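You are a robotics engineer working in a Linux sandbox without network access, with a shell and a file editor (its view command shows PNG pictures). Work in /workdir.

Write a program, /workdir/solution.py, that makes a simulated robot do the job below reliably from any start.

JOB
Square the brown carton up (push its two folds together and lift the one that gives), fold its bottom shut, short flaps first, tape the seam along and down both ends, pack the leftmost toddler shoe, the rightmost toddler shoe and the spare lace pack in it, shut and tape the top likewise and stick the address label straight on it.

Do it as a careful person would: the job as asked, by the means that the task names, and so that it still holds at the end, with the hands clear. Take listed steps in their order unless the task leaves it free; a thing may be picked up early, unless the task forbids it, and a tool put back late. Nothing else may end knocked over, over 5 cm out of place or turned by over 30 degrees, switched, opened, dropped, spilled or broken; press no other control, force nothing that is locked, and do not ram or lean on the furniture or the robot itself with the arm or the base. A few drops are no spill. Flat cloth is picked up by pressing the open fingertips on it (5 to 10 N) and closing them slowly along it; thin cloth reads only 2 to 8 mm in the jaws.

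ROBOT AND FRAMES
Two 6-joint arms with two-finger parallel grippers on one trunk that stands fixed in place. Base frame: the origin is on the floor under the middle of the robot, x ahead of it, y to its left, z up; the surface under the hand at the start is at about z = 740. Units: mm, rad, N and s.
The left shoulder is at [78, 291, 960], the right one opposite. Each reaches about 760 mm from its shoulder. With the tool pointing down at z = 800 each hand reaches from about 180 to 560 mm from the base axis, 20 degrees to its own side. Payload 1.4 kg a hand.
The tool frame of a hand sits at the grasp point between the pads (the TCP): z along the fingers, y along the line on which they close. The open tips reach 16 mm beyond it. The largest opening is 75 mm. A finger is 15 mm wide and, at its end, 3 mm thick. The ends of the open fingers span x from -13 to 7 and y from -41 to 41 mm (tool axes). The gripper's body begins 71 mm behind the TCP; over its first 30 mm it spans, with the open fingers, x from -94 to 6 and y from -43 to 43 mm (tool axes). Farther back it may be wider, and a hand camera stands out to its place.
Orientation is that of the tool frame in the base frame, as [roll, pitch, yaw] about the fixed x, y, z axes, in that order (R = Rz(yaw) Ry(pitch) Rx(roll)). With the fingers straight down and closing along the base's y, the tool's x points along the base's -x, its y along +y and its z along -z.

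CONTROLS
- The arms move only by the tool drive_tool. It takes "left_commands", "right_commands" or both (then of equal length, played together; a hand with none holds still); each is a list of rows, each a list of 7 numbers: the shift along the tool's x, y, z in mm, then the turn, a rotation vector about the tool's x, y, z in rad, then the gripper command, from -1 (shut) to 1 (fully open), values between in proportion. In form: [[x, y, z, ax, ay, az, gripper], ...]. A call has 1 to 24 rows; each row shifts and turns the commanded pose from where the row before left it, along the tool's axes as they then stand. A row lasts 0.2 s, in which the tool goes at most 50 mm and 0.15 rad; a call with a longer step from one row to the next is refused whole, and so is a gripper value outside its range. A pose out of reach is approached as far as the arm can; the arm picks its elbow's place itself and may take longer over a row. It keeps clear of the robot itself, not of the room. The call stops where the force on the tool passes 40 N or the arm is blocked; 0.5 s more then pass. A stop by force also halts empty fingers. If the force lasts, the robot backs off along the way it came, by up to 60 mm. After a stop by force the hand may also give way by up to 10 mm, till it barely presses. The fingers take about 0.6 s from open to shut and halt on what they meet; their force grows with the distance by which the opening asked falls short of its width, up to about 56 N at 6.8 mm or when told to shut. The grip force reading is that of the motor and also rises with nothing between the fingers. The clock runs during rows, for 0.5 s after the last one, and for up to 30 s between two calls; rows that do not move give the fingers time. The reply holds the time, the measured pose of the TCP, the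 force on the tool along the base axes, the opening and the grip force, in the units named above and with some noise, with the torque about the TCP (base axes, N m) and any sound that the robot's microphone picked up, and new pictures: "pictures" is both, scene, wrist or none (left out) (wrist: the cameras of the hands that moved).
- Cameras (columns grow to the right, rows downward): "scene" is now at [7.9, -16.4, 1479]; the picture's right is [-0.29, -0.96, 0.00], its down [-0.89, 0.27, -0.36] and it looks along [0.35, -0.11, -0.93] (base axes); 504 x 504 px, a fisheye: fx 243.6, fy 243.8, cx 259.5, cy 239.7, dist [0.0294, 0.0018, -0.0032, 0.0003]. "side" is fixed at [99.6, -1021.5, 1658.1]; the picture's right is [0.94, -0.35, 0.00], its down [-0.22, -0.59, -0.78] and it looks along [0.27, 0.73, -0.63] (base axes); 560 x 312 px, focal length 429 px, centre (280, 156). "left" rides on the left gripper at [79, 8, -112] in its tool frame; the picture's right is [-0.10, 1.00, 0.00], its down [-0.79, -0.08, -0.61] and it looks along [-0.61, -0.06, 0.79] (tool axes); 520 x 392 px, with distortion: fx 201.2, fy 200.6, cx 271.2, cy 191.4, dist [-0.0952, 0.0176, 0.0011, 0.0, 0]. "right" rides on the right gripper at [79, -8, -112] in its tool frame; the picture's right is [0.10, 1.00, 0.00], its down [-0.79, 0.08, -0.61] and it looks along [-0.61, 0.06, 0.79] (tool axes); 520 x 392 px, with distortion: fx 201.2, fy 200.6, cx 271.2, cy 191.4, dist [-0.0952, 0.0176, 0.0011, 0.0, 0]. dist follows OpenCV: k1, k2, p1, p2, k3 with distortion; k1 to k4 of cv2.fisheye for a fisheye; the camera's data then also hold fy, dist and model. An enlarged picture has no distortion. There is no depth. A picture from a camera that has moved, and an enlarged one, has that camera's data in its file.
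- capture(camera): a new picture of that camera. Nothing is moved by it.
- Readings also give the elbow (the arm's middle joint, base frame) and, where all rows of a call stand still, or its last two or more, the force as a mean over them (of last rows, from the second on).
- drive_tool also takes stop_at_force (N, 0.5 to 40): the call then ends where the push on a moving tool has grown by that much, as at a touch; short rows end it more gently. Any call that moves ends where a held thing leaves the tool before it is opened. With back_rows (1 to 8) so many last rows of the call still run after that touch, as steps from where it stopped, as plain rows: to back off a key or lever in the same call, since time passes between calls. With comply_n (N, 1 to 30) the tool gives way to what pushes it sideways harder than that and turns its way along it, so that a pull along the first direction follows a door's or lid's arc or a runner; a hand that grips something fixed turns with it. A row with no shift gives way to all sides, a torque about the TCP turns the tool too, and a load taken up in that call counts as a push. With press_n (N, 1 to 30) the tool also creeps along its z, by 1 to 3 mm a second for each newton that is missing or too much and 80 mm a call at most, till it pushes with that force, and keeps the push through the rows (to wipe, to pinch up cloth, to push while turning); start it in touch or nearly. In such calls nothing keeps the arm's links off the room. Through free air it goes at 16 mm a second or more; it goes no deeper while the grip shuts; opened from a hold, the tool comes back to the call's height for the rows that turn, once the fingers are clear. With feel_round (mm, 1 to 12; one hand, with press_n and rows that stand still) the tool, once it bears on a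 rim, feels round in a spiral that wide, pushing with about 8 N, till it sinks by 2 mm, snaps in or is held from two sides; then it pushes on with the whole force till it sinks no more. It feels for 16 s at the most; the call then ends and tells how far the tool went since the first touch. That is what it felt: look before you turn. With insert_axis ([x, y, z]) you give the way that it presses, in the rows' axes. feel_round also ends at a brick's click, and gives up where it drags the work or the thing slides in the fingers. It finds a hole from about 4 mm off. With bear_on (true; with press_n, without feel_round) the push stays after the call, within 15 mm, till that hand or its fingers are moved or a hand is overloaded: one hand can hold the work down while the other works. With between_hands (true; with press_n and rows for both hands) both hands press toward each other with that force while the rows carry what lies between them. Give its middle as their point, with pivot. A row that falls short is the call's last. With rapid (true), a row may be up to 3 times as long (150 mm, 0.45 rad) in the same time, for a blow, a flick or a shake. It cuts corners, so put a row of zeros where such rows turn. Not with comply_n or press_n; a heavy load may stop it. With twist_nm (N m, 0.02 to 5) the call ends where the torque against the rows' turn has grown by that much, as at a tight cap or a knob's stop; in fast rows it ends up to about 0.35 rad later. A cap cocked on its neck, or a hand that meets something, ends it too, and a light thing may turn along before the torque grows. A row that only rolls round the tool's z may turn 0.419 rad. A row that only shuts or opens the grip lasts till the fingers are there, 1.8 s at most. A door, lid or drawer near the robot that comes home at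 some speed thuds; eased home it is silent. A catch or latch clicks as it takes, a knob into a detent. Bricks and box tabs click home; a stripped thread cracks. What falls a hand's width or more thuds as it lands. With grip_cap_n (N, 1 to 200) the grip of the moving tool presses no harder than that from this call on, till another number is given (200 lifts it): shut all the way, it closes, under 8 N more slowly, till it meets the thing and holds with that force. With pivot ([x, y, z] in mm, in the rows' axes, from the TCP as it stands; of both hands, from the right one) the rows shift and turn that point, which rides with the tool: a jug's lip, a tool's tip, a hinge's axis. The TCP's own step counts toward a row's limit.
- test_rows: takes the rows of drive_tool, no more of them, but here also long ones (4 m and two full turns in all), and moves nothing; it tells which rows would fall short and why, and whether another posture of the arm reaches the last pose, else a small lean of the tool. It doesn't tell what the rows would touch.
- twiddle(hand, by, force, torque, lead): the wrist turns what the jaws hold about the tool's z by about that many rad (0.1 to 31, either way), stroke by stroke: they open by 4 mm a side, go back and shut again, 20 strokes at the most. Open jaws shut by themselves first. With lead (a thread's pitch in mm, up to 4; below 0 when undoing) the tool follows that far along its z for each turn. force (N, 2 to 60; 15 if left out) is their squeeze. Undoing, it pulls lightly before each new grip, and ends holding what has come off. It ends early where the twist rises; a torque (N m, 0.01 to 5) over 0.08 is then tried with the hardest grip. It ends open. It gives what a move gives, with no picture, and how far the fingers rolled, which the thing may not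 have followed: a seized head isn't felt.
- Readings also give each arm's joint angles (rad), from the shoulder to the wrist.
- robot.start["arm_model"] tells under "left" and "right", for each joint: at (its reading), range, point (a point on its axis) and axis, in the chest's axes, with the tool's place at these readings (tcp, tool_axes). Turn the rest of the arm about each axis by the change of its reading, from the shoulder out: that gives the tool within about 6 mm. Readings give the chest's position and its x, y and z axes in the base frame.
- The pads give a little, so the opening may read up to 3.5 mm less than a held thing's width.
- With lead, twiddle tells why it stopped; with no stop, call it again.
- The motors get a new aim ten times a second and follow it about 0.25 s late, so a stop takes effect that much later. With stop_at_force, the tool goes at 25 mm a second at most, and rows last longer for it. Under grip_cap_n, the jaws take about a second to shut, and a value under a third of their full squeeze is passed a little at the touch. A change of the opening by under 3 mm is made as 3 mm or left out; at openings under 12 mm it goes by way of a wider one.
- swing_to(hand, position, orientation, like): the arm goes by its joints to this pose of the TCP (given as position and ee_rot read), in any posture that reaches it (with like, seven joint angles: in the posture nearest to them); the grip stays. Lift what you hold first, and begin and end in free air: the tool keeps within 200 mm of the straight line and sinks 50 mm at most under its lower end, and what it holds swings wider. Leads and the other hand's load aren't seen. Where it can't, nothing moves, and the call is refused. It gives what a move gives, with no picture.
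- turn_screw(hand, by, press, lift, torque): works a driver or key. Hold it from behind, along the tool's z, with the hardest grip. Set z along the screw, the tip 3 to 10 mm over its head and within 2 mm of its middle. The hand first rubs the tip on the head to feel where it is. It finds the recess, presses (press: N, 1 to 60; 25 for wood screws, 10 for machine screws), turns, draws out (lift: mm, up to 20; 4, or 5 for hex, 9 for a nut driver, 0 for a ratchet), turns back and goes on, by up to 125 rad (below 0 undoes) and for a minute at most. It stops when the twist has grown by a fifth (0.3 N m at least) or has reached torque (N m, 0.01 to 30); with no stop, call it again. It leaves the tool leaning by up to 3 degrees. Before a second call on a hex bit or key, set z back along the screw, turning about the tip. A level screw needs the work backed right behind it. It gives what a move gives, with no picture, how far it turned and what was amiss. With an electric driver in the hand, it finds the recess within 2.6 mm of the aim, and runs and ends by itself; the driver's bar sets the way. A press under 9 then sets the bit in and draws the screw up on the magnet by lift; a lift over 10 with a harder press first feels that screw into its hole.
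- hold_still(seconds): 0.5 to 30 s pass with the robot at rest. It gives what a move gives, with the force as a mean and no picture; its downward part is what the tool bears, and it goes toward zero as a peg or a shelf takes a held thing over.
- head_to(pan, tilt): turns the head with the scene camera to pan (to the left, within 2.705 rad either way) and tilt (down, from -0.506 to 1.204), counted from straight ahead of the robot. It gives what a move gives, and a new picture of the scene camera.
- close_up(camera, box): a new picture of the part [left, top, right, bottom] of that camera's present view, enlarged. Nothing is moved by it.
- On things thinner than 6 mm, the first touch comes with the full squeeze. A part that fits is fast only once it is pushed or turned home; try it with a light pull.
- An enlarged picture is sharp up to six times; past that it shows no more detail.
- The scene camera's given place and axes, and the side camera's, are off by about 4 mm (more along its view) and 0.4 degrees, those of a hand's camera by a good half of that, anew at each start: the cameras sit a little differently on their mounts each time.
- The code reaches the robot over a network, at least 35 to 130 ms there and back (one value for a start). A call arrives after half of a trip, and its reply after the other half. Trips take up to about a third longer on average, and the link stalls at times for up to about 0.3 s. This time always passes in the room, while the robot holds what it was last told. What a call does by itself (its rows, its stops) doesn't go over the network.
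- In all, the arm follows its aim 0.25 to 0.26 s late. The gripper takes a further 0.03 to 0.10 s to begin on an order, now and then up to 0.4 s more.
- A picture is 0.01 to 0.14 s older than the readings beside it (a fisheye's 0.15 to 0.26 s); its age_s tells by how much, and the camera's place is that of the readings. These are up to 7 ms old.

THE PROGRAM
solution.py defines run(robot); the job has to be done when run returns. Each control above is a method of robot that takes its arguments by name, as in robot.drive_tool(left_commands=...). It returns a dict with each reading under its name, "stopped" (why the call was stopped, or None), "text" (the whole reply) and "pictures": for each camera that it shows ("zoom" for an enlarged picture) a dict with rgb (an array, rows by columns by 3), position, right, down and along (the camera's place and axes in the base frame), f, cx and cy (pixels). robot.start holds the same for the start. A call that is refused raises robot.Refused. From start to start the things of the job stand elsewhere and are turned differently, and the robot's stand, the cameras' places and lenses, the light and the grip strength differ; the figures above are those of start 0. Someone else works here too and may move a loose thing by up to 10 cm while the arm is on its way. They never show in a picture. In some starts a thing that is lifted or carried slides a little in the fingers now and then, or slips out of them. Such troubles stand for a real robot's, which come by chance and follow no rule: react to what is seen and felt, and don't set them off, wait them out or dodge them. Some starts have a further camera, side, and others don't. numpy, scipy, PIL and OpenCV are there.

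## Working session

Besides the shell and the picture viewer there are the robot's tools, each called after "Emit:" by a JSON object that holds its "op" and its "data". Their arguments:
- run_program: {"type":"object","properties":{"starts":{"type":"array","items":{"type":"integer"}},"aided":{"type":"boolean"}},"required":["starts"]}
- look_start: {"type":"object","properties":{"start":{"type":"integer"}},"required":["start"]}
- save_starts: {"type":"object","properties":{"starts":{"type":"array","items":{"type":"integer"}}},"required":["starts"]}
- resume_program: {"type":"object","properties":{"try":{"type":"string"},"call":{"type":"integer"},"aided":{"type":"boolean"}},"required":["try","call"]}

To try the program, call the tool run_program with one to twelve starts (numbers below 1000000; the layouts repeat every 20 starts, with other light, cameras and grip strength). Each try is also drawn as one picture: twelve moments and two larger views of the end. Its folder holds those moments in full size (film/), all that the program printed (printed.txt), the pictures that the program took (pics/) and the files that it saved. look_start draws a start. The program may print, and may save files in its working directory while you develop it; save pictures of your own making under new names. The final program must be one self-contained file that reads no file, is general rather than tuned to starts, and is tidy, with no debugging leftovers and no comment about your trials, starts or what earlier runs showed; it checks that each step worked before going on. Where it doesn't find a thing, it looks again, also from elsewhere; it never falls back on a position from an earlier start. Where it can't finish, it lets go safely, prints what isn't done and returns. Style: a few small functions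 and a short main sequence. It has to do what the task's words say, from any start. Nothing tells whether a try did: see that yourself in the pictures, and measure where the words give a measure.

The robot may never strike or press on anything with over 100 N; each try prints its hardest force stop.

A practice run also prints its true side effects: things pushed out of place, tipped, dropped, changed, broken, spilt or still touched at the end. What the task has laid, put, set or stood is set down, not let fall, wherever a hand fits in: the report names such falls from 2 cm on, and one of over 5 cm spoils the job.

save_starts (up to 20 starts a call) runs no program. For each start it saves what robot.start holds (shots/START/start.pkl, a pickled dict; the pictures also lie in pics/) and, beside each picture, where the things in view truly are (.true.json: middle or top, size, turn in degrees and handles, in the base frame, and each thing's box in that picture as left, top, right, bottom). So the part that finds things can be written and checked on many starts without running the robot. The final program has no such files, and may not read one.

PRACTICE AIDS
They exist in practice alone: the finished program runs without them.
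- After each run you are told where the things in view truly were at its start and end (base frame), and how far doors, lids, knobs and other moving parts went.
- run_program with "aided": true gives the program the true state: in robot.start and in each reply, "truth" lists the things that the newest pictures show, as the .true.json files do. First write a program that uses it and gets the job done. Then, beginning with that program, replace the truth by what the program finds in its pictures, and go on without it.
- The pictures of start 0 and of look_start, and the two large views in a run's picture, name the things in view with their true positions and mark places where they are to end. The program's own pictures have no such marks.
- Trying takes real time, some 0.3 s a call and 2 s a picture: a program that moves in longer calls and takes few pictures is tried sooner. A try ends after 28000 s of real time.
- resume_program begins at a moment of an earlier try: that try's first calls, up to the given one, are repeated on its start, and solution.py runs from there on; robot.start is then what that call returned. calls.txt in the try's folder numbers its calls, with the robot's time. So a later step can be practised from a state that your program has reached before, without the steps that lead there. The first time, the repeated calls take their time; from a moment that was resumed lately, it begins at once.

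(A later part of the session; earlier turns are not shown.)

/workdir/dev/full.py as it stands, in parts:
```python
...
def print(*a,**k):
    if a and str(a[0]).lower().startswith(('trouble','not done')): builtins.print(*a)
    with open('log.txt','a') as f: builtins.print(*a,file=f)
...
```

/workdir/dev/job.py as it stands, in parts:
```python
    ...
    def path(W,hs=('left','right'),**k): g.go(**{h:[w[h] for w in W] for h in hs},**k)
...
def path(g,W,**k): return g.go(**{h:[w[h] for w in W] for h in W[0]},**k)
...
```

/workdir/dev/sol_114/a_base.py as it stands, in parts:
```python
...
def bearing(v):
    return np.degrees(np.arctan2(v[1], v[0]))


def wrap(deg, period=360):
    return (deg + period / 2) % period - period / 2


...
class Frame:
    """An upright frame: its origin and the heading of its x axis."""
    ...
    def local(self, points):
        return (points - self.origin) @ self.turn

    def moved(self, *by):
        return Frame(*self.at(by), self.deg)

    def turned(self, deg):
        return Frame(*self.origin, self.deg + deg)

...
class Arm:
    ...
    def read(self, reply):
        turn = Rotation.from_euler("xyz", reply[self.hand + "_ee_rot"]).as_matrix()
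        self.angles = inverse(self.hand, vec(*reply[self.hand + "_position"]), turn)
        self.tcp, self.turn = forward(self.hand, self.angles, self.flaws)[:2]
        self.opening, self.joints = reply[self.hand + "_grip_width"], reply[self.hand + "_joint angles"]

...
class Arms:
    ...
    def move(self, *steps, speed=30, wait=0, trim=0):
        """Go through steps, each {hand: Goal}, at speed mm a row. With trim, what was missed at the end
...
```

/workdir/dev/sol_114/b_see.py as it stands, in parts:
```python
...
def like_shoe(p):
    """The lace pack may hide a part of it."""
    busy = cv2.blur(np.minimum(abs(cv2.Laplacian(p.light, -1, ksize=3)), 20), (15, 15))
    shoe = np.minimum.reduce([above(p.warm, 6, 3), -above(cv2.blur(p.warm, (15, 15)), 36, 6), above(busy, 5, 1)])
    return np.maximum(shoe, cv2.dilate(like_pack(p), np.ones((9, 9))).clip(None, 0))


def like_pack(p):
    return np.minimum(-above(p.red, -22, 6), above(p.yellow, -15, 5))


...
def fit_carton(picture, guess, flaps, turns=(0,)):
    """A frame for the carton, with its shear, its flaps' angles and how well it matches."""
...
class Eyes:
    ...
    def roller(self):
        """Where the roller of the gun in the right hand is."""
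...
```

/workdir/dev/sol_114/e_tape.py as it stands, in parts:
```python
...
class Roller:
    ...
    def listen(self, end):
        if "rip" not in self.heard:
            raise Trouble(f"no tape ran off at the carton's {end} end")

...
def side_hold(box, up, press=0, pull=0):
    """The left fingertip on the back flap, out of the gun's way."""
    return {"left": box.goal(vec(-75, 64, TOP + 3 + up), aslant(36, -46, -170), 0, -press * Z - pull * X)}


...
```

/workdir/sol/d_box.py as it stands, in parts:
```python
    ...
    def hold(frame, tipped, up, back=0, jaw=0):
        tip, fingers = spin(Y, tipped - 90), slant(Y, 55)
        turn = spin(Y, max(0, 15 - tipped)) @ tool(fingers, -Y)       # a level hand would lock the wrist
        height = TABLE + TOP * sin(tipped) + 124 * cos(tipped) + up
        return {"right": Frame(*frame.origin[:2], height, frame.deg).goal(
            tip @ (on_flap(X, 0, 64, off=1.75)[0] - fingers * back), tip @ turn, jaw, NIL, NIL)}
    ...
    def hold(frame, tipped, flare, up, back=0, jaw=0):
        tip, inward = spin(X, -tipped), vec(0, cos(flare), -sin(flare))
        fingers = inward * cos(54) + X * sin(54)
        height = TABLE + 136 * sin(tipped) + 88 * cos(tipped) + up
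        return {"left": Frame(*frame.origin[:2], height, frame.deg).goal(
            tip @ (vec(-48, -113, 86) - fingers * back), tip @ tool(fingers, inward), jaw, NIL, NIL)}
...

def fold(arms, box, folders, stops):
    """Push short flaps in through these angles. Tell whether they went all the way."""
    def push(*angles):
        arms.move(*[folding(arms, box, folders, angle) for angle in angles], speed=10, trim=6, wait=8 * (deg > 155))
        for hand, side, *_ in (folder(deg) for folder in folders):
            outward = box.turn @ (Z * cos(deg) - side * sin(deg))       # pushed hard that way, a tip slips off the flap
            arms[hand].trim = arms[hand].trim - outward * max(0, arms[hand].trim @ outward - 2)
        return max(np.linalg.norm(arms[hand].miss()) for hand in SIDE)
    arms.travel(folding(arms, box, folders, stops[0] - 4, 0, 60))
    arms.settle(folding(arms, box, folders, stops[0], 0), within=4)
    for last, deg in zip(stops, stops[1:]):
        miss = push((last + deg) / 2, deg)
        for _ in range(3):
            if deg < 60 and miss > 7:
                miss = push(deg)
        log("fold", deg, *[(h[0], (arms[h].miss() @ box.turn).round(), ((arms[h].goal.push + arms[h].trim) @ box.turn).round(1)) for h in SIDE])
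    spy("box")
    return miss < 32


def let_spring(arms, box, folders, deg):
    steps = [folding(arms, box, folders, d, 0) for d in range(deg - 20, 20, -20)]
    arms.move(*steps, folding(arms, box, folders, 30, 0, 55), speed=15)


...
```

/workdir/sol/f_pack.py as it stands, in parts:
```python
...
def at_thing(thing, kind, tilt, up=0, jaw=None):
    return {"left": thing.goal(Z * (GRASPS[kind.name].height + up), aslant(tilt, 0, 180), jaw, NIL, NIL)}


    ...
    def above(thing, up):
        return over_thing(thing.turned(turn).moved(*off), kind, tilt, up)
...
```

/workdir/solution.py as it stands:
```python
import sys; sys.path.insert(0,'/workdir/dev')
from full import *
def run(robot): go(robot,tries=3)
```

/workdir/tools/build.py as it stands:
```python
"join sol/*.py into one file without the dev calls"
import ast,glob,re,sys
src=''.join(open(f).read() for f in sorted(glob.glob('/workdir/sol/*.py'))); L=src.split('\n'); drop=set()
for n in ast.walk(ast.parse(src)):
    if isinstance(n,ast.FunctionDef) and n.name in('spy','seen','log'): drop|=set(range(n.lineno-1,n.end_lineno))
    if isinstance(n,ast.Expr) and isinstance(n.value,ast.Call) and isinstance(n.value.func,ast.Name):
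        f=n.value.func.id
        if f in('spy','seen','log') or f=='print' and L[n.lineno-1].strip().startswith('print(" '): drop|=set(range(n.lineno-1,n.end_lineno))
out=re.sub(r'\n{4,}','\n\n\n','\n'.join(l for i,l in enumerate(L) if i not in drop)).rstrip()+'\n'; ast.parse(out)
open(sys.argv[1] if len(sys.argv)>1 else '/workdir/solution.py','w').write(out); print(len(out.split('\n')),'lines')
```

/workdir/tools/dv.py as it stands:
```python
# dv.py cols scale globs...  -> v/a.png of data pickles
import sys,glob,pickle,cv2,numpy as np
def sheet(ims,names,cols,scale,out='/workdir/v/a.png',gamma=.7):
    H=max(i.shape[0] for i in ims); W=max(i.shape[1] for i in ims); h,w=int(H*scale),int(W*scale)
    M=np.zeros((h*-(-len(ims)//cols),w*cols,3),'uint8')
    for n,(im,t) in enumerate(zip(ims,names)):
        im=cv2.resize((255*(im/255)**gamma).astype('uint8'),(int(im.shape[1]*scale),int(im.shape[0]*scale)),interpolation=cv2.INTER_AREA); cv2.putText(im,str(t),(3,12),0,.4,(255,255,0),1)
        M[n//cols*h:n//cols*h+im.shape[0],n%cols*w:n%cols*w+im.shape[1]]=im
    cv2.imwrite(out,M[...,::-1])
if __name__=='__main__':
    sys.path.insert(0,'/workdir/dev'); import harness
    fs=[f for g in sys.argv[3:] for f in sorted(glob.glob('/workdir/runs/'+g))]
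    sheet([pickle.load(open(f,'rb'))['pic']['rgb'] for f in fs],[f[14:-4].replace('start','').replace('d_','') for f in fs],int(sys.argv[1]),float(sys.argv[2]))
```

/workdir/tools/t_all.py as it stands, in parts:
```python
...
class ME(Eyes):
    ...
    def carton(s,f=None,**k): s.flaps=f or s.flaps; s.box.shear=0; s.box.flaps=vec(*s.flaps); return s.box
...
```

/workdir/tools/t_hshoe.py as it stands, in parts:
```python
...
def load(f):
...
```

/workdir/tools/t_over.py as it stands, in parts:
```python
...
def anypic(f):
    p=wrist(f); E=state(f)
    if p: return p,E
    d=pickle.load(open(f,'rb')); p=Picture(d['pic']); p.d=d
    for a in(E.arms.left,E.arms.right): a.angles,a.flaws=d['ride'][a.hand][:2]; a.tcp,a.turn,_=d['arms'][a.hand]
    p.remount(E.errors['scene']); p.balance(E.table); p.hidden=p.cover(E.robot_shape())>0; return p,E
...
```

```bash
cd /workdir && tools/e <<'E'
fn(B,'like_shoe','''def like_shoe(p):
    """Warmer and busier than the table, whose shadows are warm and grainy too. The lace pack may hide a part of it."""
    busy = cv2.blur(np.minimum(abs(cv2.Laplacian(p.light, -1, ksize=3)), 20), (15, 15))
    shade = np.exp(-cv2.blur(p.light, (15, 15)) / 130)
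    shoe = np.minimum.reduce([above(p.warm, 6 - 0.06 * (p.light + 30).clip(None, 0), 3), -above(cv2.blur(p.warm, (15, 15)), 36, 6),
                              above(busy, np.maximum(5, 1.3 * np.percentile(busy / shade, 40) * shade), 1)])
    return np.maximum(shoe, cv2.dilate(like_pack(p), np.ones((9, 9))).clip(None, 0))
''')
E
cat > tools/t_inbox.py <<'E'
import sys; sys.path[:0]=['/workdir/dev','/workdir/tools']; sys.argv[1:]=['[]']
from t_over import *
def one(f):
    d=pickle.load(open(f,'rb'))
    if 'c' not in d or not 30<d['arms']['left'][2]<60 or d['arms']['left'][0][2]>800 or abs(d['c'][2]-793)>4 or np.linalg.norm(d['arms']['left'][0]-d['c'])>100: return
    p,E=anypic(f); T=Frame(*d['c'][:2],ON_BOTTOM,wrap(bearing(d['a'])+60,180)-60); S.seen=lambda *a:0
    b=fit_carton(p,T.moved(-10,-5,0).turned(-3),OPEN); return f[14:-8],T.local(b.origin)[:2].round(),round(b.deg-T.deg),'%.2f'%b.match,'hand true',T.local(E.arms.left.tcp)[:2].round(),'seen',b.local(E.arms.left.tcp)[:2].round()
with Pool(2) as P:
    for r in P.map(one,sorted(glob.glob('/workdir/runs/115*/d_[34]*_spy.pkl'))):
        if r: print(*r)
E
time OMP_NUM_THREADS=1 python3 tools/t_inbox.py
```

```text
lint done
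115_start302/d_450 [-0.  1.] 0 0.80 hand true [52. 35.] seen [53. 34.]
115_start302/d_470 [2. 2.] 0 0.75 hand true [ 68. -41.] seen [ 66. -43.]
115_start304/d_354 [1. 2.] 0 0.81 hand true [42. 22.] seen [41. 20.]
115_start304/d_376 [-1.  2.] 0 0.72 hand true [ 43. -42.] seen [ 44. -44.]
115_start305/d_367 [1. 2.] 0 0.82 hand true [48. 33.] seen [48. 31.]
115_start305/d_387 [0. 2.] 0 0.75 hand true [ 46. -42.] seen [ 46. -44.]
115_start309/d_364 [2. 4.] 0 0.83 hand true [45. 32.] seen [43. 28.]
115_start309/d_384 [-0.  3.] 0 0.76 hand true [ 52. -40.] seen [ 53. -43.]
115_start310/d_349 [3. 1.] 0 0.82 hand true [47. 30.] seen [44. 29.]
115_start310/d_369 [2. 1.] 0 0.79 hand true [ 47. -40.] seen [ 44. -41.]
115_start311/d_362 [2. 3.] 0 0.83 hand true [40. 35.] seen [39. 31.]
115_start311/d_382 [-0.  3.] 0 0.75 hand true [ 52. -39.] seen [ 52. -43.]
115_start312/d_401 [4. 4.] 0 0.83 hand true [42. 34.] seen [38. 30.]
115_start312/d_419 [-1.  3.] 0 0.77 hand true [ 42. -37.] seen [ 43. -40.]
115_start313/d_344 [3. 4.] 0 0.83 hand true [51. 36.] seen [49. 32.]
115_start313/d_363 [2. 4.] 0 0.79 hand true [ 53. -35.] seen [ 51. -39.]
115_start315/d_358 [3. 2.] 0 0.82 hand true [47. 32.] seen [44. 29.]
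115_start315/d_378 [3. 2.] 0 0.75 hand true [ 48. -41.] seen [ 46. -43.]
115_start316/d_349 [4. 3.] 0 0.81 hand true [51. 35.] seen [46. 32.]
115_start316/d_369 [4. 3.] 0 0.79 hand true [ 50. -39.] seen [ 46. -43.]
115_start329/d_360 [3. 4.] 0 0.83 hand true [48. 33.] seen [45. 30.]
115_start329/d_381 [0. 4.] 0 0.77 hand true [ 46. -40.] seen [ 45. -44.]
115_start332/d_368 [6. 4.] 0 0.78 hand true [39. 12.] seen [33.  8.]
real	0m4.848s
user	0m8.300s
sys	0m0.352s
```

```bash
cd /workdir && tools/e <<'E'
sub(P,'''        return at_thing(box.moved(x, y, FLOOR), kind, tilt - dip, up)''','''        return at_thing(eyes.box.moved(x, y, FLOOR), kind, tilt - dip, up)''')
sub(P,'''    arms.move(at(28, 0, 165, dip), at(x, 0, 150, dip), at(x, 0, 74), at(x + 6, y, 72), speed=10, trim=2)
    home = x + 12 * (kind is SHOE)
    arms.move(at(x + 6, y, up + 12), at(home + 6, y, up + 8), at(home + 6, y, up - 3), speed=8, wait=1, trim=2)
''','''    arms.move(at(28, 0, 165, dip), at(x, 0, 150, dip), at(x, 0, 90, dip), at(x - 6, 0, 74, dip), speed=10, trim=2)
    for _ in range(3):       # the light carton may go along with the hand
        arms.move(at(x - 6, y, 72, dip), at(x + 6, y, up + 12), speed=8, trim=2)
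        if abs(eyes.carton(least_match=0.55).local(arms.left.tcp)[1] - y) < 20:
            break
    home = x + 12 * (kind is SHOE)
    arms.move(at(home + 6, y, up + 8), at(home + 6, y, up - 3), speed=8, wait=1, trim=2)
''')
sub(H,'TABLE + 250 - arm.tcp[2]','TABLE + 285 - arm.tcp[2]')
E
for r in 302 312 315; do echo == $r; grep -B9 -A7 "^Trouble" runs/115_start$r/log.txt | grep -v "^# fold" | sed "s/array(//g; s/[]()',[]/ /g; s/  */ /g" | cut -c1-150; done; for r in 313 315; do tools/l 115_start$r '== 14' '== 15'; done
```

```text
lint done
== 302
# -140 29 18 > -132 0 36 F 5.8 1.8 -1.5 
# -132 19 20 > -131 2 27 F 8.6 2.1 -3.8 
# -131 10 23 > -132 3 13 F 7.2 0.6 -4.0 
# -132 3 27 > -131 3 2 F 5.9 -2.5 -2.5 
# -131 3 35 > -131 0 3 F 7.5 -2.1 -2.5 
# -131 3 41 > -131 -1 4 F 8.3 -0.0 -3.5 
# -131 3 47 > -131 -1 3 F 7.7 0.9 -3.8 
 ! 282 heard: snap
# -131 3 53 > -131 0 4 F 7.7 1.6 -4.2 snap 
Trouble: no tape ran off at the carton s left end
 > 380 -256 876 -59 th88 bb90 fb90 lb95 rb91
# settle -11. -1. -5. 
 box 432 -300 876 -44 th88 bb90 fb90 lb95 rb91
 r tape gun err -7. 6. -2. 
 r tape gun err -7. 4. -1. 
 table at -25
 box? 433 -302 876 -45 86. 86. 96. 97. 
== 312
 box 430 -182 876 -48 th88 bb45 lb93 rb91 q1.00/0.78
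 > 438 -181 881 -47 th89 bb45 fb83 lb95 rb91
# roll -0.8 -3.2 -5.8 2.9
== 8roll_flap: call 212 t392
 box 435 -182 876 -47 th88 fb46 rb91
 r tape gun err 2. -5. -0. 
 ! 217 right hand out of reach approached as far as the arm can: row 1 row 1: the arm would meet the robot s body; short by 9.0 mm and 0.0 rad 
 ! 218 right hand out of reach approached as far as the arm can: row 1 row 1: the arm would meet the robot s body; short by 9.0 mm and 0.0 rad 
 ! 219 right hand out of reach approached as far as the arm can: row 1 row 1: the arm would meet the robot s body; short by 10.0 mm and 0.0 rad 
Trouble: an arm fell short
 > 435 -182 876 -47 th88 fb46 lb93 rb91
 r tape gun err 4. -2. -1. 
 r tape gun err 3. -5. 0. 
 table at -11
 box 435 -182 876 -47 th88 fb46 lb93 rb91
 near 2. -4. 0. 0.88
 box 436 -181 876 -47 th88 bb90 fb89 lb93 rb91
== 315
 tape 0.0
== 10turn_on_end: call 305 t544
 box 452 -197 864 -135 th88 fb90 lb94 ERR -1. 2. 85
 > c 452. -190. 865. phi 92 b 0
 > c 381. -138. 794. phi -180 b -1
 box 380 -138 792 -50 th88 
== 11turn_on_bottom: call 320 t572
 l shoe err -1. -2. -3. 
 ! 328 stopped in row 6 left hand : the held thing left the tool; the commanded pose is now the measured one
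Trouble: stopped in row 6 left hand : the held thing left the tool; the commanded pose is now the measured one
 > 380 -137 792 -50 th88 bb90
 l shoe err 10. -2. -1. 
 l shoe err 8. 2. -1. 
 l shoe err -3. -3. -1. 
# pack 28.0 42.6 -1.8 -0.6 -5.1 
# settled 45.4 -2.8 -0.3 -5.3 
 in box 47 35 -13 1 -62 283 -21 0 -191 238 -38 0 
--
 > 442 -188 792 -50 th88 bb90 lb90 rb90 rt33
Trouble: the left flap doesn t go down
 > 438 -185 792 -50 th88 fb90 lb90 rb90 rt15
 box 438 -185 792 -49 th88 
 box 438 -182 793 -49 th88 bb90 fb90 lb90 rb90 rt15
== 14pack: call 394 t734
 box 390 -57 792 -45 th89
 box 414 -70 792 -45 th89
# fold 0 l -1 0 -0 -0.1 0.3 0.2 r -1 -1 -1 0.7 0 -0.9 
# fold 16 l -4 -1 -2 0.7 -0 0.9 r -0 -1 -0 -0.3 -0.2 -0.9 
# fold 35 l 4 -0 3 3.8 0.1 -0.2 r -2 -2 -1 -3.9 -1.6 0 
# fold 55 l 23 -0 19 4.7 -0.1 -3.2 r -4 -0 -1 -7.8 -2.1 0.9 
# fold 75 l 37 -0 22 3.7 -0.2 -6.2 r -6 -1 -1 -7.2 -2.3 1.2 
# fold 90 l 35 1 8 2 -0.2 -9 r -11 0 -1 -7.6 -2.3 1.5 
# fold 108 l 36 1 -7 -0.8 -0.1 -9 r -12 1 -1 -5.7 -1.9 1.6 
# fold 126 l 29 2 -26 -3.1 -0.2 -7.7 r -13 0 -1 -3 -1.6 1.6 
# fold 144 l 16 2 -41 -4.6 -0.1 -5.8 r -14 0 -1 -1.1 -1.3 1.6 
# fold 158 l 5 3 -49 -5.1 -0.1 -4.2 r -15 1 -2 -0.3 -1 1.6 
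 > 440 -94 792 -47 th89 lt5 rt29
Trouble: the left flap doesn t go down
 > 442 -100 792 -48 th89 rt13
 box 441 -100 792 -49 th89 rt13
 box 432 -86 792 -46 th89 rt13
# fold 0 l -1 0 0 -0.5 0.1 0.6 r 0 0 1 -1.6 -1.4 2.1 
# fold 16 l 1 1 0 -0.2 0.3 0.4 r -5 3 0 0.2 -0.9 1.8 
# fold 35 l 12 -0 10 5.5 -0.1 -1.4 r 1 -1 1 -6.9 -0.2 2.1 
# fold 55 l 12 -0 13 4.8 -0.3 -3.4 r 1 -1 0 -6.8 -0.8 2.6 
# fold 75 l 11 0 7 3.4 -0.4 -5.1 r 0 -0 0 -4.8 -0.9 2.7 
# fold 90 l 2 1 6 1 -0.2 -3.9 r 4 0 1 -3.1 -0.8 2.6 
# fold 108 l 4 1 5 -0.6 -0.1 -3.2 r 1 1 0 -0.2 -0.6 2.4 
# fold 126 l 6 1 3 -1.6 0.1 -2.7 r -0 2 0 1.3 -0.5 2.3 
# fold 144 l 7 -0 2 -2.1 0.1 -2 r -1 2 0 2 -0.4 2.2 
# fold 158 l 6 0 0 -2.2 0 -1.5 r -0 1 -0 1.9 -0 2 
 > 422 -78 793 -45 th89 rt155
== 15fold_left_flap: call 470 t846
== 14pack: call 404 t739
 box 422 -166 792 -49 th88
# fold 0 l -2 -1 -3 -0.3 0.3 0.4 r 0 -2 -3 3.4 -0.6 -3.4 
# fold 16 l -6 -1 -3 0.9 -0.1 0.6 r -1 -2 -3 1.8 -0.4 -4.5 
# fold 35 l 4 -0 1 2.4 -0.2 0.8 r -6 -2 -3 -1 -0.6 -5.2 
# fold 55 l 27 -0 22 4.4 -0.3 -2.8 r -4 -1 -2 -5.4 -0.8 -5.8 
# fold 75 l 42 -1 23 3.6 -0.3 -5.8 r -4 -1 -2 -4.6 -0.8 -5.6 
# fold 90 l 46 -0 8 2 -0.3 -8.6 r -4 -1 -2 -4.4 -0.8 -5.5 
# fold 108 l 45 -0 -11 -0.7 -0.2 -8.7 r -6 -2 -2 -2.9 -0.9 -5.3 
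# fold 126 l 39 -0 -29 -3 -0.2 -7.5 r -7 -2 -3 -0.8 -1 -5 
# fold 144 l 26 0 -44 -4.4 -0.2 -5.7 r -9 -1 -3 0.6 -0.9 -4.6 
# fold 158 l 13 1 -55 -5 -0.2 -4.2 r -9 -1 -3 1 -0.7 -4.2 
 > 442 -188 792 -50 th88 rt33
Trouble: the left flap doesn t go down
 > 438 -185 792 -50 th88 rt15
 box 438 -185 792 -49 th88 
 box 438 -182 793 -49 th88 rt15
# fold 0 l 0 0 0 -0.3 0.2 0.4 r -1 -1 -1 0.2 -0.5 -0.2 
# fold 16 l -3 -1 -2 -0.9 0 0.8 r -1 0 -1 1 -0.6 -0.8 
# fold 35 l 10 -0 9 4.9 -0.4 -1 r -2 -1 -0 -6.5 0.3 -0.6 
# fold 55 l 11 -0 11 4.9 -0.8 -3.5 r -1 -1 0 -7.9 0.2 -0.1 
# fold 75 l 11 0 10 3.3 -0.7 -4.5 r -2 -1 0 -6.6 0.1 0.1 
# fold 90 l 2 2 6 1 -0.4 -3.5 r 7 -1 -1 -4.3 -0 -0.3 
# fold 108 l 3 2 4 -0.6 -0.2 -3 r 6 -0 -1 -0.9 -0.3 -0.7 
# fold 126 l 6 -0 4 -1.7 -0.2 -2.3 r 4 1 -1 1.2 -0.3 -1.2 
# fold 144 l 6 -0 -1 -2 -0.3 -2.2 r 3 1 -1 2.4 -0 -1.6 
# fold 158 l 5 -0 -0 -2.2 -0.4 -1.4 r 3 1 -1 2.6 0.3 -2 
 > 429 -178 792 -48 th88 rt152
== 15fold_left_flap: call 480 t854
```

```bash
cd /workdir && tools/e <<'E'
import re
old=open('/workdir/dev/sol_114/d_box.py').read()
fn(D,'fold',old[old.index('def fold(arms'):old.index('def let_spring')].rstrip()+'\n')
E
sed -n 82,216p sol/e_tape.py; tools/l 115_start302 '== 8' 'Trouble'
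```

```text
lint done

class Roller:
    """Guides the gun's roller in the carton's frame: by place along a face, by force into it."""

    def __init__(self, arms, box):
        self.arms, self.box, self.at = arms, box, in_hand(ROLLER)
        self.x, self.z, self.force, self.heard = 0, 0, NIL, ""

    def goal(self, x, z, pitch, push=NIL, y=0, yaw=0):
        nose = vec(cos(pitch), 0, -sin(pitch))
        turn = spin(Z, yaw) @ np.c_[nose, np.cross(-Y, nose), -Y] @ GUN_GRASP
        return {"right": self.box.goal(vec(x, y, z), turn, 0, push, self.at)}

    def hover(self, x):
        self.arms.travel(self.goal(x, TABLE + 250 - self.box.origin[2], 90), 25)

    def go(self, x, z, pitch, push_x=None, push_z=None, speed=6, yaw=0):
        """Where no push is given, the force that the last step lacked is added; sideways it gives way beyond 5 N."""
        push = vec(self.force[0] if push_x is None else push_x, self.force[1], self.force[2] if push_z is None else push_z)
        self.arms.move(self.goal(x, z, pitch, push, 0, yaw), speed=speed)
        self.heard += self.arms.heard
        force = push + self.arms.right.strain() @ self.box.turn
        aside = self.arms.right.stiffness() @ self.box.turn[:, 1] @ self.box.turn
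        self.force = np.clip(force - aside / aside[1] * (force[1] - np.clip(force[1], -5, 5)), -30, 30)
        self.x, y, self.z = self.box.local(self.arms.right.place(self.at))
        log("  %d %d %d > %d %d %d F" % (x, z, pitch, self.x, y, self.z), *self.force.round(1), self.arms.heard.split("\n")[0], truly(self))

    def listen(self, end):
        if "rip" not in self.heard:
            raise Trouble(f"no tape ran off at the carton's {end} end")

    def correct(self, x, z):
        """Take the roller to be at (x, z), as felt from the carton's faces."""
        self.at = self.at + self.box.turn @ vec(x - self.x, 0, z - self.z) @ self.arms.right.turn
        self.x, self.z = x, z

    def align(self, eyes):
        """See how far to the side the roller truly is."""
        arm, across = self.arms.right, self.box.turn[:, 1]
        off = (eyes.roller() - arm.place(self.at)) @ across
        self.at = self.at + off * across @ arm.turn


def side_hold(box, up, press=0, pull=0):
    """The left fingertip on the back flap, out of the gun's way."""
    return {"left": box.goal(vec(-75, 64, TOP + 3 + up), aslant(36, -46, -170), 0, -press * Z - pull * X)}


def tape_first_end(roller):
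    """Press the tape on the right end wall, roll up it and over the edge."""
    roller.go(163, 0, 92, 0, 0, speed=15)
    roller.go(146, 0, 92, -1.5)
    for push in (-3, -5.5):
        roller.go(roller.x, 0, 92, push)
    wall = roller.x
    for z in (8, 20, 32):
        roller.go(wall, z, 92, -6)
    roller.listen("right")
    for z in range(38, 100, 5):
        roller.go(wall, z, 92, -2.2)
        if roller.x < wall - 12:
            break
    else:
        raise Trouble("the roller doesn't come over the carton's edge")
    over = roller.z + 4
    for inside in (21, 30):
        roller.go(wall - inside, over, 92, 0, 0)
        roller.go(wall - inside, over - 4, 92, None, -1.5)
        roller.go(wall - inside, roller.z - 3, 92, None, -7)
        if roller.x < wall - 12:
            break
        roller.go(wall + 4, over + 6, 92, 0, 0)
    roller.go(wall - 40, roller.z, 92, None, -7)
    roller.correct(roller.x + 135 - wall, 65)


def roll_to(roller, x, press=8):
    """The roller doesn't slide sideways, so it is steered the way that it is pushed."""
    pitch = np.interp(x, [-110, -20, 60, 100], [22, 60, 88, 92])
    roller.go(x, roller.z, pitch, None, -press, yaw=-1.3 * roller.force[1])


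def tape_far_end(roller):
    """Roll on till the roller drops over the edge, then down the left end wall, and tip the blade into the tape."""
    for x in (*range(45, -91, -15), *range(-104, -180, -7)):
        if x >= -104:
            top = roller.z
        roll_to(roller, x, 8 if x > -100 else 5.5)
        if roller.z < top - 10:
            break
    roller.force = NIL
    roller.go(roller.x - 10, top - 28, 18)
    roller.go(roller.x - 3, top - 36, 18)
    idle, roller.heard = roller.force[0], ""
    roller.go(roller.x, top - 36, 18, idle + 1.6)
    for down, pitch in ((36, 18), (46, 20), (55, 23), (62, 27)):
        roller.go(roller.x, top - down, pitch, idle + 5)
        if roller.force[2] < -9:
            raise Trouble("the gun catches on the carton's edge")
    for pitch in range(35, 66, 6):
        roller.go(roller.x, top - down, pitch, idle + 4.6)
        if "snap" in roller.arms.heard:
            break
    roller.listen("left")
    roller.arms.move(roller.goal(roller.x - 25, top - down, 38), roller.goal(roller.x - 35, top + 25, 38, y=-35), speed=12)


def tape_seam(arms, eyes, box):
    roller = Roller(arms, box)
    roller.hover(125)
    roller.go(165, 95, 92, 0, 0, speed=15)
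    roller.go(165, 20, 92, 0, 0, speed=15)
    roller.align(eyes)
    tape_first_end(roller)
    for x in (80, 60):
        roll_to(roller, x)
    arms.move(straddle(box, 35), speed=10)
    arms.move(side_hold(box, 35))
    arms.settle(side_hold(box, 10))
    arms.move(side_hold(box, 0), side_hold(box, 0, 9), side_hold(box, 0, 17, 1.5), speed=6, trim=3)
    tape_far_end(roller)
    roller.hover(100)
    arms.move(side_hold(box, 0), side_hold(box, 60), speed=15)


def tape(arms, eyes):
    if eyes.carton().apart(station(eyes, eyes.box.origin[2])) > 25 and eyes.flaps == AJAR:
        let_go_of_end(arms, steer(arms, eyes, Y, 47, STATIONS), Y, 47)
    take_gun(arms, eyes)
    hold_shut(arms, eyes)
    tape_seam(arms, eyes, eyes.box)
    put_back(arms, "right")
    rest_hands(arms)
    eyes.carton(SHUT)
    if eyes.tape_on(LANE) < 0.95:
== 8roll_flap: call 198 t368
 box 382 -255 876 -59 th88 bb44 fb46 lb95 rb91
 r tape gun err -7 4 -1 
 table at -26
 box? 383 -257 876 -58 89 90 46 51 
 near 1 -1 5 0.87
 box 381 -256 876 -59 th88 lb95 rb91
# 165 95 92 > 168 0 95 F -0.2 -0.1 0.0 
# 165 20 92 > 168 0 21 F -0.1 0.5 -0.6 
 roller off -4 err 4 m0.70
# 163 0 92 > 166 2 2 F -0.1 0.1 -0.4 
# 146 0 92 > 136 0 0 F -0.9 -0.2 -0.4 
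# 136 0 92 > 135 0 0 F -2.9 0.3 -0.6 
# 135 0 92 > 133 -1 -1 F -5.4 0.8 -0.6 
# 133 8 92 > 132 0 6 F -6.0 0.7 -0.1 rip 
# 133 20 92 > 133 1 19 F -6.0 -0.2 0.4 rip 
# 133 32 92 > 133 0 31 F -6.0 -0.9 0.8 
# 133 38 92 > 136 0 39 F -2.4 -0.9 0.4 rip 
# 133 43 92 > 136 0 42 F -2.4 -0.3 0.3 
# 133 48 92 > 136 0 47 F -2.4 0.2 0.3 
# 133 53 92 > 135 0 53 F -2.3 0.2 0.3 
# 133 58 92 > 130 0 59 F -2.0 0.7 -0.3 
# 133 63 92 > 128 0 62 F -1.9 0.3 -0.2 
# 133 68 92 > 114 -1 66 F -1.0 -0.3 0.0 
# 112 70 92 > 114 1 71 F -0.1 -0.6 -0.1 
# 112 66 92 > 111 0 65 F -0.1 -0.2 -1.5 
# 112 62 92 > 113 0 62 F -0.2 -0.2 -7.0 rip 
# 93 62 92 > 99 0 63 F -0.7 0.2 -7.1 
# 80 65 90 > 79 0 64 F -0.6 0.0 -7.9 rip 
# 60 64 88 > 57 0 64 F -0.4 0.5 -8.4 rip 
# 45 64 82 > 44 0 65 F -0.4 0.9 -8.3 
# 30 65 77 > 30 0 65 F -0.5 0.8 -7.9 rip 
# 15 65 72 > 15 0 65 F -0.6 0.5 -7.8 rip 
# 0 65 67 > 0 0 65 F -0.4 0.9 -8.3 
# -15 65 61 > -14 0 65 F -0.4 1.1 -8.2 rip 
# -30 65 55 > -29 0 65 F -0.6 0.7 -7.7 rip 
# -45 65 49 > -43 0 65 F -1.0 0.2 -7.6 
# -60 65 43 > -59 0 65 F -0.8 0.6 -8.2 rip 
# -75 65 36 > -75 0 65 F -0.6 0.9 -8.3 rip 
# -90 65 30 > -89 0 65 F -0.3 1.5 -8.2 rip 
# -104 65 24 > -105 2 66 F -0.7 0.5 -5.5 rip 
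# -111 66 22 > -119 3 65 F 0.6 1.0 -5.8 
# -118 65 22 > -118 3 65 F -0.5 -1.0 -5.0 
# -125 65 22 > -137 0 44 F -0.4 -0.8 -0.3 
 ! 272 the left upper arm leant on something up to 5 N
# -147 37 18 > -146 -6 38 F 1.8 3.2 -0.6 
 ! 273 the left upper arm leant on something up to 7 N
# -149 29 18 > -150 0 31 F 2.8 4.2 -1.5 
 ! 274 the left upper arm leant on something up to 6 N
# -150 29 18 > -140 -4 33 F 2.7 3.8 -1.2 
# -140 29 18 > -132 0 36 F 5.8 1.8 -1.5 
# -132 19 20 > -131 2 27 F 8.6 2.1 -3.8 
# -131 10 23 > -132 3 13 F 7.2 0.6 -4.0 
# -132 3 27 > -131 3 2 F 5.9 -2.5 -2.5 
# -131 3 35 > -131 0 3 F 7.5 -2.1 -2.5 
# -131 3 41 > -131 -1 4 F 8.3 -0.0 -3.5 
# -131 3 47 > -131 -1 3 F 7.7 0.9 -3.8 
 ! 282 heard: snap
# -131 3 53 > -131 0 4 F 7.7 1.6 -4.2 snap 
Trouble: no tape ran off at the carton s left end
```

```bash
cd /workdir && tools/e <<'E'
sub(T,'''    roller.listen("left")
    roller.arms.move(''','''    roller.arms.move(''')
sub(T,'''    arms.move(side_hold(box, 0), side_hold(box, 60), speed=15)
''','''    arms.move(side_hold(box, 0), side_hold(box, 60), speed=15)
    roller.listen("left")
''')
E
python3 tools/t_all.py 12,13,14 9 13 && for r in runs/115_*; do echo ${r: -3} $(grep -c "leant" $r/log.txt) $(grep "^#fold" $r/log.txt | grep -o "[0-9.]*)" | tr '\n' ' ') $(grep -A1 "#fold" $r/log.txt | grep -o "th[0-9]*") $(grep "Hold" $r/log.txt | cut -c14-30) $(grep "    label" $r/log.txt | sed -n '2p;3p;$p' | cut -d, -f4,5 | tr '\n' '|'); done; grep -h leant runs/115*/log.txt | sed 's/[0-9]* the/the/' | sort | uniq -c; python3 tools/build.py && cp solution.py dev/built_116.py && wc -l solution.py
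```

```text
lint done
9/12 fetch g0/44/4          lean-l 10@14 | 9/13  g0/44/5          lean-l 13@0 | 9/14  g0/40/3          lean-l 12@0 | 
13/12  g0/20/3              lean-l 9@13 | 13/13  g0/28/3              | 13/14  g0/4/8              lean-l 29@13 | 
302 3 110.4) 69.6) 135.0) 45.0) th88 'left', skew=-15, 1, 52| 2, 7| 0, 0|
304 0 113.2) 66.8) 135.0) 45.0) th88 'left', skew=0, c 2, 50| 2, 4| 2, 0|
305 0 113.8) 66.2) 135.0) 45.0) th91 'left', skew=-15, 2, 52| 2, 1| 2, 0|
309 0 115.8) 64.2) 135.0) 45.0) th87 'right', skew=60, 11, 59| 2, 0| 1, 0|
310 0 114.2) 65.8) 135.0) 45.0) th89 'left', skew=0, c 1, 49| 1, 9| 0, 4|
311 0 112.2) 67.8) 135.0) 45.0) th89 'left', skew=0, c 1, 50| 1, 3| 1, 0|
312 0 119.0) 61.0) 135.0) 45.0) th90 'right', skew=60, 4, 59| 4, 1| 5, 1|
313 0 110.7) 69.3) 135.0) 45.0) th87 'left', skew=-30, 1, 53| 1, 3| -1, 0|
315 0 116.3) 63.7) 135.0) 45.0) th87 'left', skew=-30, 1, 53| 1, 7| 0, 0|
316 0 110.5) 69.5) 135.0) 45.0) th87 'left', skew=0, c 1, 50| 0, 5| -1, 0|
329 0 116.8) 63.2) 135.0) 45.0) th88 'right', skew=60, 11, 59| 1, 1| 1, 0|
332 0 117.7) 62.3) 135.0) 45.0) th89
      1    ! the left upper arm leant on something, up to 5 N
      1    ! the left upper arm leant on something, up to 6 N
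      1    ! the left upper arm leant on something, up to 7 N
1831 lines
1830 solution.py
```

```bash
cd /workdir && tools/e <<'E'
sub(G,'''    twist = 3 * (hold.hand == "right")       # so near its own arm, this hand leans and turns the label back
''','')
sub(G,''', TOP).turned(twist)''',''', TOP)''')
E
tools/l 115_start310 '== 19' '== 21'; ls runs/115_start310/d_6[45]*; python3 tools/dv.py 3 0.9 $(for r in 310 302 305; do ls runs/115_start$r/d_*spy.pkl | tail -1 | cut -c6-; done)
```

```text
lint done
== 19tape: call 599 t1090
 box? 454 -139 794 -42 88 90 95 95 
 Hold hand= left skew=0 camera=90 dip=0 pitch=15 
 label from 11 -1 7 -0.8 0.67
 opening -38.0 0.3
 label -62 -14 135 4 27 904.0 950.0 
 held 21.1 9.4 2.5 12.7 0.89
 label 5 -42 142 1 49 892.0 976.0 
 label -4 -42 69 1 9 845.0 877.0 
 label -9 -43 55 0 4 845.0 849.0 
 box? 455 -140 794 -41 88 90 97 97 q1.00/0.66
== 20stick_label: call 638 t1157
 box? 454 -139 794 -42 86 90 97 96 q1.00/0.66
 box? 455 -140 794 -41 88 87 97 96 q1.00/0.66
== 21press_label: call 655 t1198
runs/115_start310/d_640_stucklabel.pkl
runs/115_start310/d_653_spy.pkl
runs/115_start310/d_654_box.pkl
runs/115_start310/d_655_stucklabel.pkl
runs/115_start310/d_656_spy.pkl
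```

View /workdir/v/a.png

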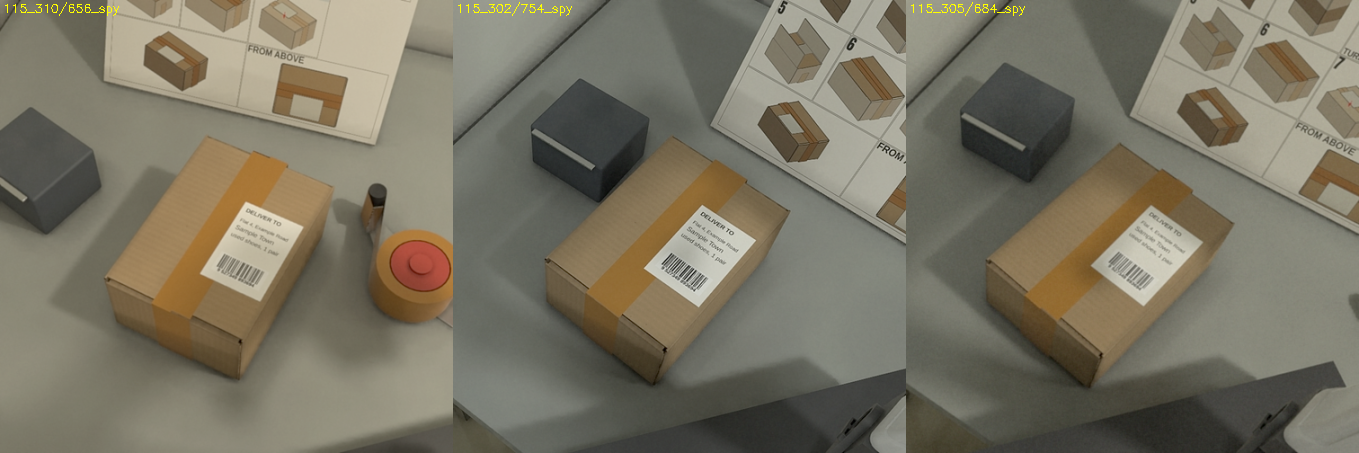

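```bash
cd /workdir && for r in runs/115_* runs/114_*; do echo ${r: -3} $(grep "Hold" $r/log.txt | cut -c14-42) $(grep "    label" $r/log.txt | sed -n '2p;$p' | cut -d, -f1,2 | tr '\n' '|'); done
```

```text
302 'left', skew=-15, camera=90, label [(16, -46| label [(1, -43|
304 'left', skew=0, camera=90, di label [(21, -44| label [(7, -42|
305 'left', skew=-15, camera=90, label [(28, -41| label [(15, -41|
309 'right', skew=60, camera=-90, label [(38, -41| label [(15, -42|
310 'left', skew=0, camera=90, di label [(5, -42| label [(-9, -43|
311 'left', skew=0, camera=90, di label [(25, -42| label [(10, -41|
312 'right', skew=60, camera=-90, label [(35, -46| label [(8, -48|
313 'left', skew=-30, camera=-90, label [(18, -38| label [(0, -42|
315 'left', skew=-30, camera=90, label [(25, -41| label [(5, -39|
316 'left', skew=0, camera=90, di label [(12, -41| label [(-2, -43|
329 'right', skew=60, camera=-90, label [(37, -41| label [(17, -44|
332
262
263 'left', skew=0, camera=90, di label [(14, -45| label [(-1, -43|
264
265
269 'right', skew=60, camera=-90, label [(21, -45| label [(9, -50|
272 'right', skew=60, camera=-90, label [(15, -44| label [(2, -50|
273 'left', skew=-30, camera=-90, label [(8, -36| label [(-3, -44|
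274 'left', skew=-15, camera=90, label [(8, -40| label [(-1, -41|
277 'left', skew=0, camera=90, di label [(18, -42| label [(2, -43|
284 'left', skew=0, camera=90, di label [(20, -42| label [(6, -41|
287 'left', skew=0, camera=90, di label [(22, -44| label [(8, -42|
293
```

```bash
cd /workdir && python3 tools/build.py && cp solution.py dev/built_116.py && grep -n "open(\|spy\|seen(\|truly(\|log(" solution.py; python3 -c "import ast;ast.parse(open('solution.py').read())"
```

```text
1830 lines
435:        self.logs = 100 * np.log(cv2.GaussianBlur(data["rgb"].astype("float32"), (0, 0), 1) + 1.5)
```

Emit:
{"op": "run_program", "data": {"starts": [340,341,343,346,347,348,352,354,357,358,359,353]}}

```text
start 340: the program ran to its end; ended at 1149 s after 624 calls; force stops 0; side effects: none; picture: runs/116_start340/film.png
truly, at the start (base frame, mm): toddler shoe middle [511.0, 138.0, 771.0], turned -123.0 degrees; brown carton inside top [297.0, -66.0, 828.0], turned -126.0 degrees; toddler shoe middle [458.0, 65.0, 771.0], turned -129.0 degrees; spare lace pack middle [656.0, 110.0, 754.0], turned -42.0 degrees; address label middle [611.0, 4.0, 815.0], turned -126.0 degrees; brown carton left bottom flap middle [281.0, -11.0, 749.0], turned to 0.0 degrees (shut 90.0, open 0.0); brown carton left wall middle [354.0, -64.0, 749.0], turned to 2.0 degrees (shut 90.0, open 0.0); brown carton back wall middle [234.0, -230.0, 752.0], turned to 178.0 degrees (shut 90.0, open 0.0); brown carton front bottom flap middle [257.0, -37.0, 742.0], turned to 0.0 degrees (shut 90.0, open 0.0); brown carton front top flap middle [410.0, -147.0, 742.0], turned to 0.0 degrees (shut 90.0, open 0.0); brown carton left top flap middle [427.0, -116.0, 749.0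], turned to 0.0 degrees (shut 90.0, open 0.0); brown carton back top flap middle [311.0, -285.0, 752.0], turned to 0.0 degrees (shut 90.0, open 0.0); brown carton back bottom flap middle [158.0, -175.0, 752.0], turned to 0.0 degrees (shut 90.0, open 0.0); label feeder middle [633.0, -11.0, 777.0], turned -126.0 degrees
truly, at the end (base frame, mm): brown carton middle [338.0, -273.0, 792.0], turned 129.0 degrees; toddler shoe middle [461.0, -232.0, 779.0], turned -143.0 degrees; brown carton inside top [405.0, -219.0, 748.0], turned 129.0 degrees; toddler shoe middle [408.0, -277.0, 779.0], turned -147.0 degrees; spare lace pack middle [455.0, -275.0, 790.0], turned -54.0 degrees; address label middle [374.0, -251.0, 845.0], turned -140.0 degrees; red tape gun middle [215.0, -565.0, 769.0], turned 53.0 degrees; brown carton front top flap middle [371.0, -246.0, 843.0], turned to 90.1 degrees (shut 90.0, open 0.0); shoe wipe middle [38.0, -703.0, 747.0], its own corners [[32.0, -694.0, 749.0], [32.0, -705.0, 744.0], [44.0, -713.0, 746.0], [45.0, -705.0, 741.0]], 49% lying open; brown carton left top flap middle [454.0, -280.0, 839.0], turned to 89.9 degrees (shut 90.0, open 0.0); brown carton right top flap middle [356.0, -156.0, 838.0], turned to 92.1 degrees (shut 90.0, open 0.0); brown carton left wall middle [481.0, -313.0, 792.0], turned to 89.2 degrees (shut 90.0, open 0.0)
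truly, parts that move: brown carton left bottom flap turns from 90 (shut) to 0 (open) degrees: 0 at the start, 0 to 158.9 on the way, 89.7 at the end; brown carton left wall turns from 90 (shut) to 0 (open) degrees: 2 at the start, 2 to 135 on the way, 89.2 at the end; brown carton back wall turns from 90 (shut) to 0 (open) degrees: 178 at the start, 45 to 178 on the way, 90.8 at the end; brown carton front bottom flap turns from 90 (shut) to 0 (open) degrees: 0 at the start, -1.6 to 90.3 on the way, 90 at the end; brown carton front top flap turns from 90 (shut) to 0 (open) degrees: 0 at the start, -0.6 to 90.3 on the way, 90.1 at the end; brown carton left top flap turns from 90 (shut) to 0 (open) degrees: 0 at the start, -11.4 to 94.7 on the way, 89.9 at the end; brown carton back top flap turns from 90 (shut) to 0 (open) degrees: 0 at the start, -2.1 to 90.3 on the way, 90.2 at the end; brown carton back bottom flap turns from 90 (shut) to 0 (open) degrees: 0 at the start, -29.8 to 90.3 on the way, 90 at the end
The carton is packed, taped and labelled.

start 341: the program ran to its end; ended at 1138 s after 619 calls; force stops 0; side effects: none; picture: runs/116_start341/film.png
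truly, at the start (base frame, mm): toddler shoe middle [593.0, 121.0, 771.0], turned -120.0 degrees; brown carton inside top [451.0, -115.0, 828.0], turned -148.0 degrees; toddler shoe middle [548.0, 36.0, 771.0], turned -142.0 degrees; spare lace pack middle [519.0, 246.0, 754.0], turned -28.0 degrees; address label middle [738.0, 28.0, 815.0], turned -142.0 degrees; brown carton back bottom flap middle [281.0, -163.0, 752.0], turned to 0.0 degrees (shut 90.0, open 0.0); brown carton right bottom flap middle [253.0, -185.0, 745.0], turned to -0.0 degrees (shut 90.0, open 0.0); brown carton back wall middle [331.0, -243.0, 752.0], turned to 178.0 degrees (shut 90.0, open 0.0); brown carton front bottom flap middle [425.0, -73.0, 742.0], turned to 0.0 degrees (shut 90.0, open 0.0); brown carton left bottom flap middle [457.0, -58.0, 749.0], turned to 0.0 degrees (shut 90.0, open 0.0); brown carton left wall middle [505.0, -134.0, 749.0], turned to 2.0 degrees (shut 90.0, open 0.0); brown carton back top flap middle [381.0, -323.0, 752.0], turned to 0.0 degrees (shut 90.0, open 0.0); brown carton front top flap middle [525.0, -233.0, 742.0], turned to 0.0 degrees (shut 90.0, open 0.0); brown carton left top flap middle [552.0, -211.0, 749.0], turned to 0.0 degrees (shut 90.0, open 0.0)
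truly, at the end (base frame, mm): brown carton middle [367.0, -241.0, 792.0], turned 133.0 degrees; toddler shoe middle [489.0, -191.0, 779.0], turned -134.0 degrees; brown carton inside top [431.0, -182.0, 748.0], turned 133.0 degrees; toddler shoe middle [438.0, -240.0, 779.0], turned -138.0 degrees; spare lace pack middle [487.0, -233.0, 788.0], turned -44.0 degrees; address label middle [405.0, -221.0, 845.0], turned -136.0 degrees; red tape gun middle [325.0, -559.0, 769.0], turned 38.0 degrees; shoe wipe middle [149.0, -724.0, 747.0], its own corners [[143.0, -716.0, 749.0], [143.0, -727.0, 744.0], [155.0, -735.0, 746.0], [156.0, -727.0, 741.0]], 49% lying open; brown carton front top flap middle [399.0, -212.0, 843.0], turned to 90.0 degrees (shut 90.0, open 0.0)
truly, parts that move: brown carton back bottom flap turns from 90 (shut) to 0 (open) degrees: 0 at the start, -29.2 to 90.3 on the way, 90 at the end; brown carton right bottom flap turns from 90 (shut) to 0 (open) degrees: -0 at the start, -2 to 161 on the way, 89.7 at the end; brown carton back wall turns from 90 (shut) to 0 (open) degrees: 178 at the start, 45 to 178 on the way, 90.9 at the end; brown carton front bottom flap turns from 90 (shut) to 0 (open) degrees: 0 at the start, 0 to 90.3 on the way, 90 at the end; brown carton left bottom flap turns from 90 (shut) to 0 (open) degrees: 0 at the start, 0 to 159.8 on the way, 89.7 at the end; brown carton left wall turns from 90 (shut) to 0 (open) degrees: 2 at the start, 2 to 135 on the way, 89.1 at the end; brown carton back top flap turns from 90 (shut) to 0 (open) degrees: 0 at the start, -1.1 to 90.3 on the way, 90.2 at the end; brown carton front top flap turns from 90 (shut) to 0 (open) degrees: 0 at the start, -1.1 to 90.1 on the way, 90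 at the end
The carton is packed, taped and labelled.

start 343: the program ran to its end; ended at 1338 s after 678 calls; force stops 0; side effects: none; picture: runs/116_start343/film.png
truly, at the start (base frame, mm): toddler shoe middle [570.0, 231.0, 771.0], turned -128.0 degrees; brown carton inside top [362.0, -34.0, 828.0], turned -102.0 degrees; toddler shoe middle [501.0, 129.0, 771.0], turned -113.0 degrees; spare lace pack middle [434.0, 261.0, 754.0], turned -31.0 degrees; address label middle [673.0, 30.0, 815.0], turned -102.0 degrees; brown carton front bottom flap middle [313.0, -24.0, 742.0], turned to 0.0 degrees (shut 90.0, open 0.0); brown carton left bottom flap middle [325.0, 10.0, 749.0], turned to 0.0 degrees (shut 90.0, open 0.0); brown carton back bottom flap middle [278.0, -190.0, 752.0], turned to 0.0 degrees (shut 90.0, open 0.0); brown carton left wall middle [413.0, -9.0, 749.0], turned to 2.0 degrees (shut 90.0, open 0.0); brown carton back wall middle [370.0, -210.0, 752.0], turned to 178.0 degrees (shut 90.0, open 0.0); brown carton front top flap middle [497.0, -63.0, 742.0], turned to 0.0 degrees (shut 90.0, open 0.0); brown carton left top flap middle [500.0, -28.0, 749.0], turned to 0.0 degrees (shut 90.0, open 0.0); brown carton back top flap middle [461.0, -229.0, 752.0], turned to 0.0 degrees (shut 90.0, open 0.0); red tape gun middle [242.0, -484.0, 769.0], turned 49.0 degrees
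truly, at the end (base frame, mm): brown carton middle [333.0, -269.0, 792.0], turned 128.0 degrees; toddler shoe middle [467.0, -211.0, 769.0], turned 79.0 degrees; brown carton inside top [401.0, -216.0, 748.0], turned 128.0 degrees; toddler shoe middle [406.0, -272.0, 779.0], turned -146.0 degrees; spare lace pack middle [451.0, -269.0, 786.0], turned -41.0 degrees; address label middle [369.0, -240.0, 845.0], turned -141.0 degrees; red tape gun middle [246.0, -484.0, 769.0], turned 47.0 degrees; shoe wipe middle [165.0, -674.0, 747.0], its own corners [[159.0, -665.0, 749.0], [160.0, -677.0, 744.0], [172.0, -684.0, 746.0], [173.0, -676.0, 741.0]], 49% lying open; brown carton front top flap middle [367.0, -243.0, 843.0], turned to 90.1 degrees (shut 90.0, open 0.0); brown carton left top flap middle [449.0, -277.0, 839.0], turned to 89.9 degrees (shut 90.0, open 0.0); yellow tub middle [263.0, -806.0, 767.0], turned -32.0 degrees; unlaced sneaker middle [68.0, -845.0, 800.0], turned 148.0 degrees
truly, parts that move: brown carton front bottom flap turns from 90 (shut) to 0 (open) degrees: 0 at the start, -0.3 to 90.4 on the way, 90 at the end; brown carton left bottom flap turns from 90 (shut) to 0 (open) degrees: 0 at the start, 0 to 161.2 on the way, 89.7 at the end; brown carton back bottom flap turns from 90 (shut) to 0 (open) degrees: 0 at the start, -27.9 to 90.3 on the way, 90 at the end; brown carton left wall turns from 90 (shut) to 0 (open) degrees: 2 at the start, 2 to 135 on the way, 89.2 at the end; brown carton back wall turns from 90 (shut) to 0 (open) degrees: 178 at the start, 45 to 178 on the way, 90.8 at the end; brown carton front top flap turns from 90 (shut) to 0 (open) degrees: 0 at the start, -0.7 to 90.3 on the way, 90.1 at the end; brown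 carton left top flap turns from 90 (shut) to 0 (open) degrees: 0 at the start, -11.9 to 94.5 on the way, 89.9 at the end; brown carton back top flap turns from 90 (shut) to 0 (open) degrees: 0 at the start, -1 to 90.3 on the way, 90.2 at the end
Trouble: the carton doesn't open
Trouble: the shoe isn't where it was
Trouble: stopped in row 6 (left hand): the held thing left the tool; the commanded pose is now the measured one
The carton is packed, taped and labelled.

start 346: the program ran to its end; ended at 1248 s after 658 calls; force stops 0; side effects: none; picture: runs/116_start346/film.png
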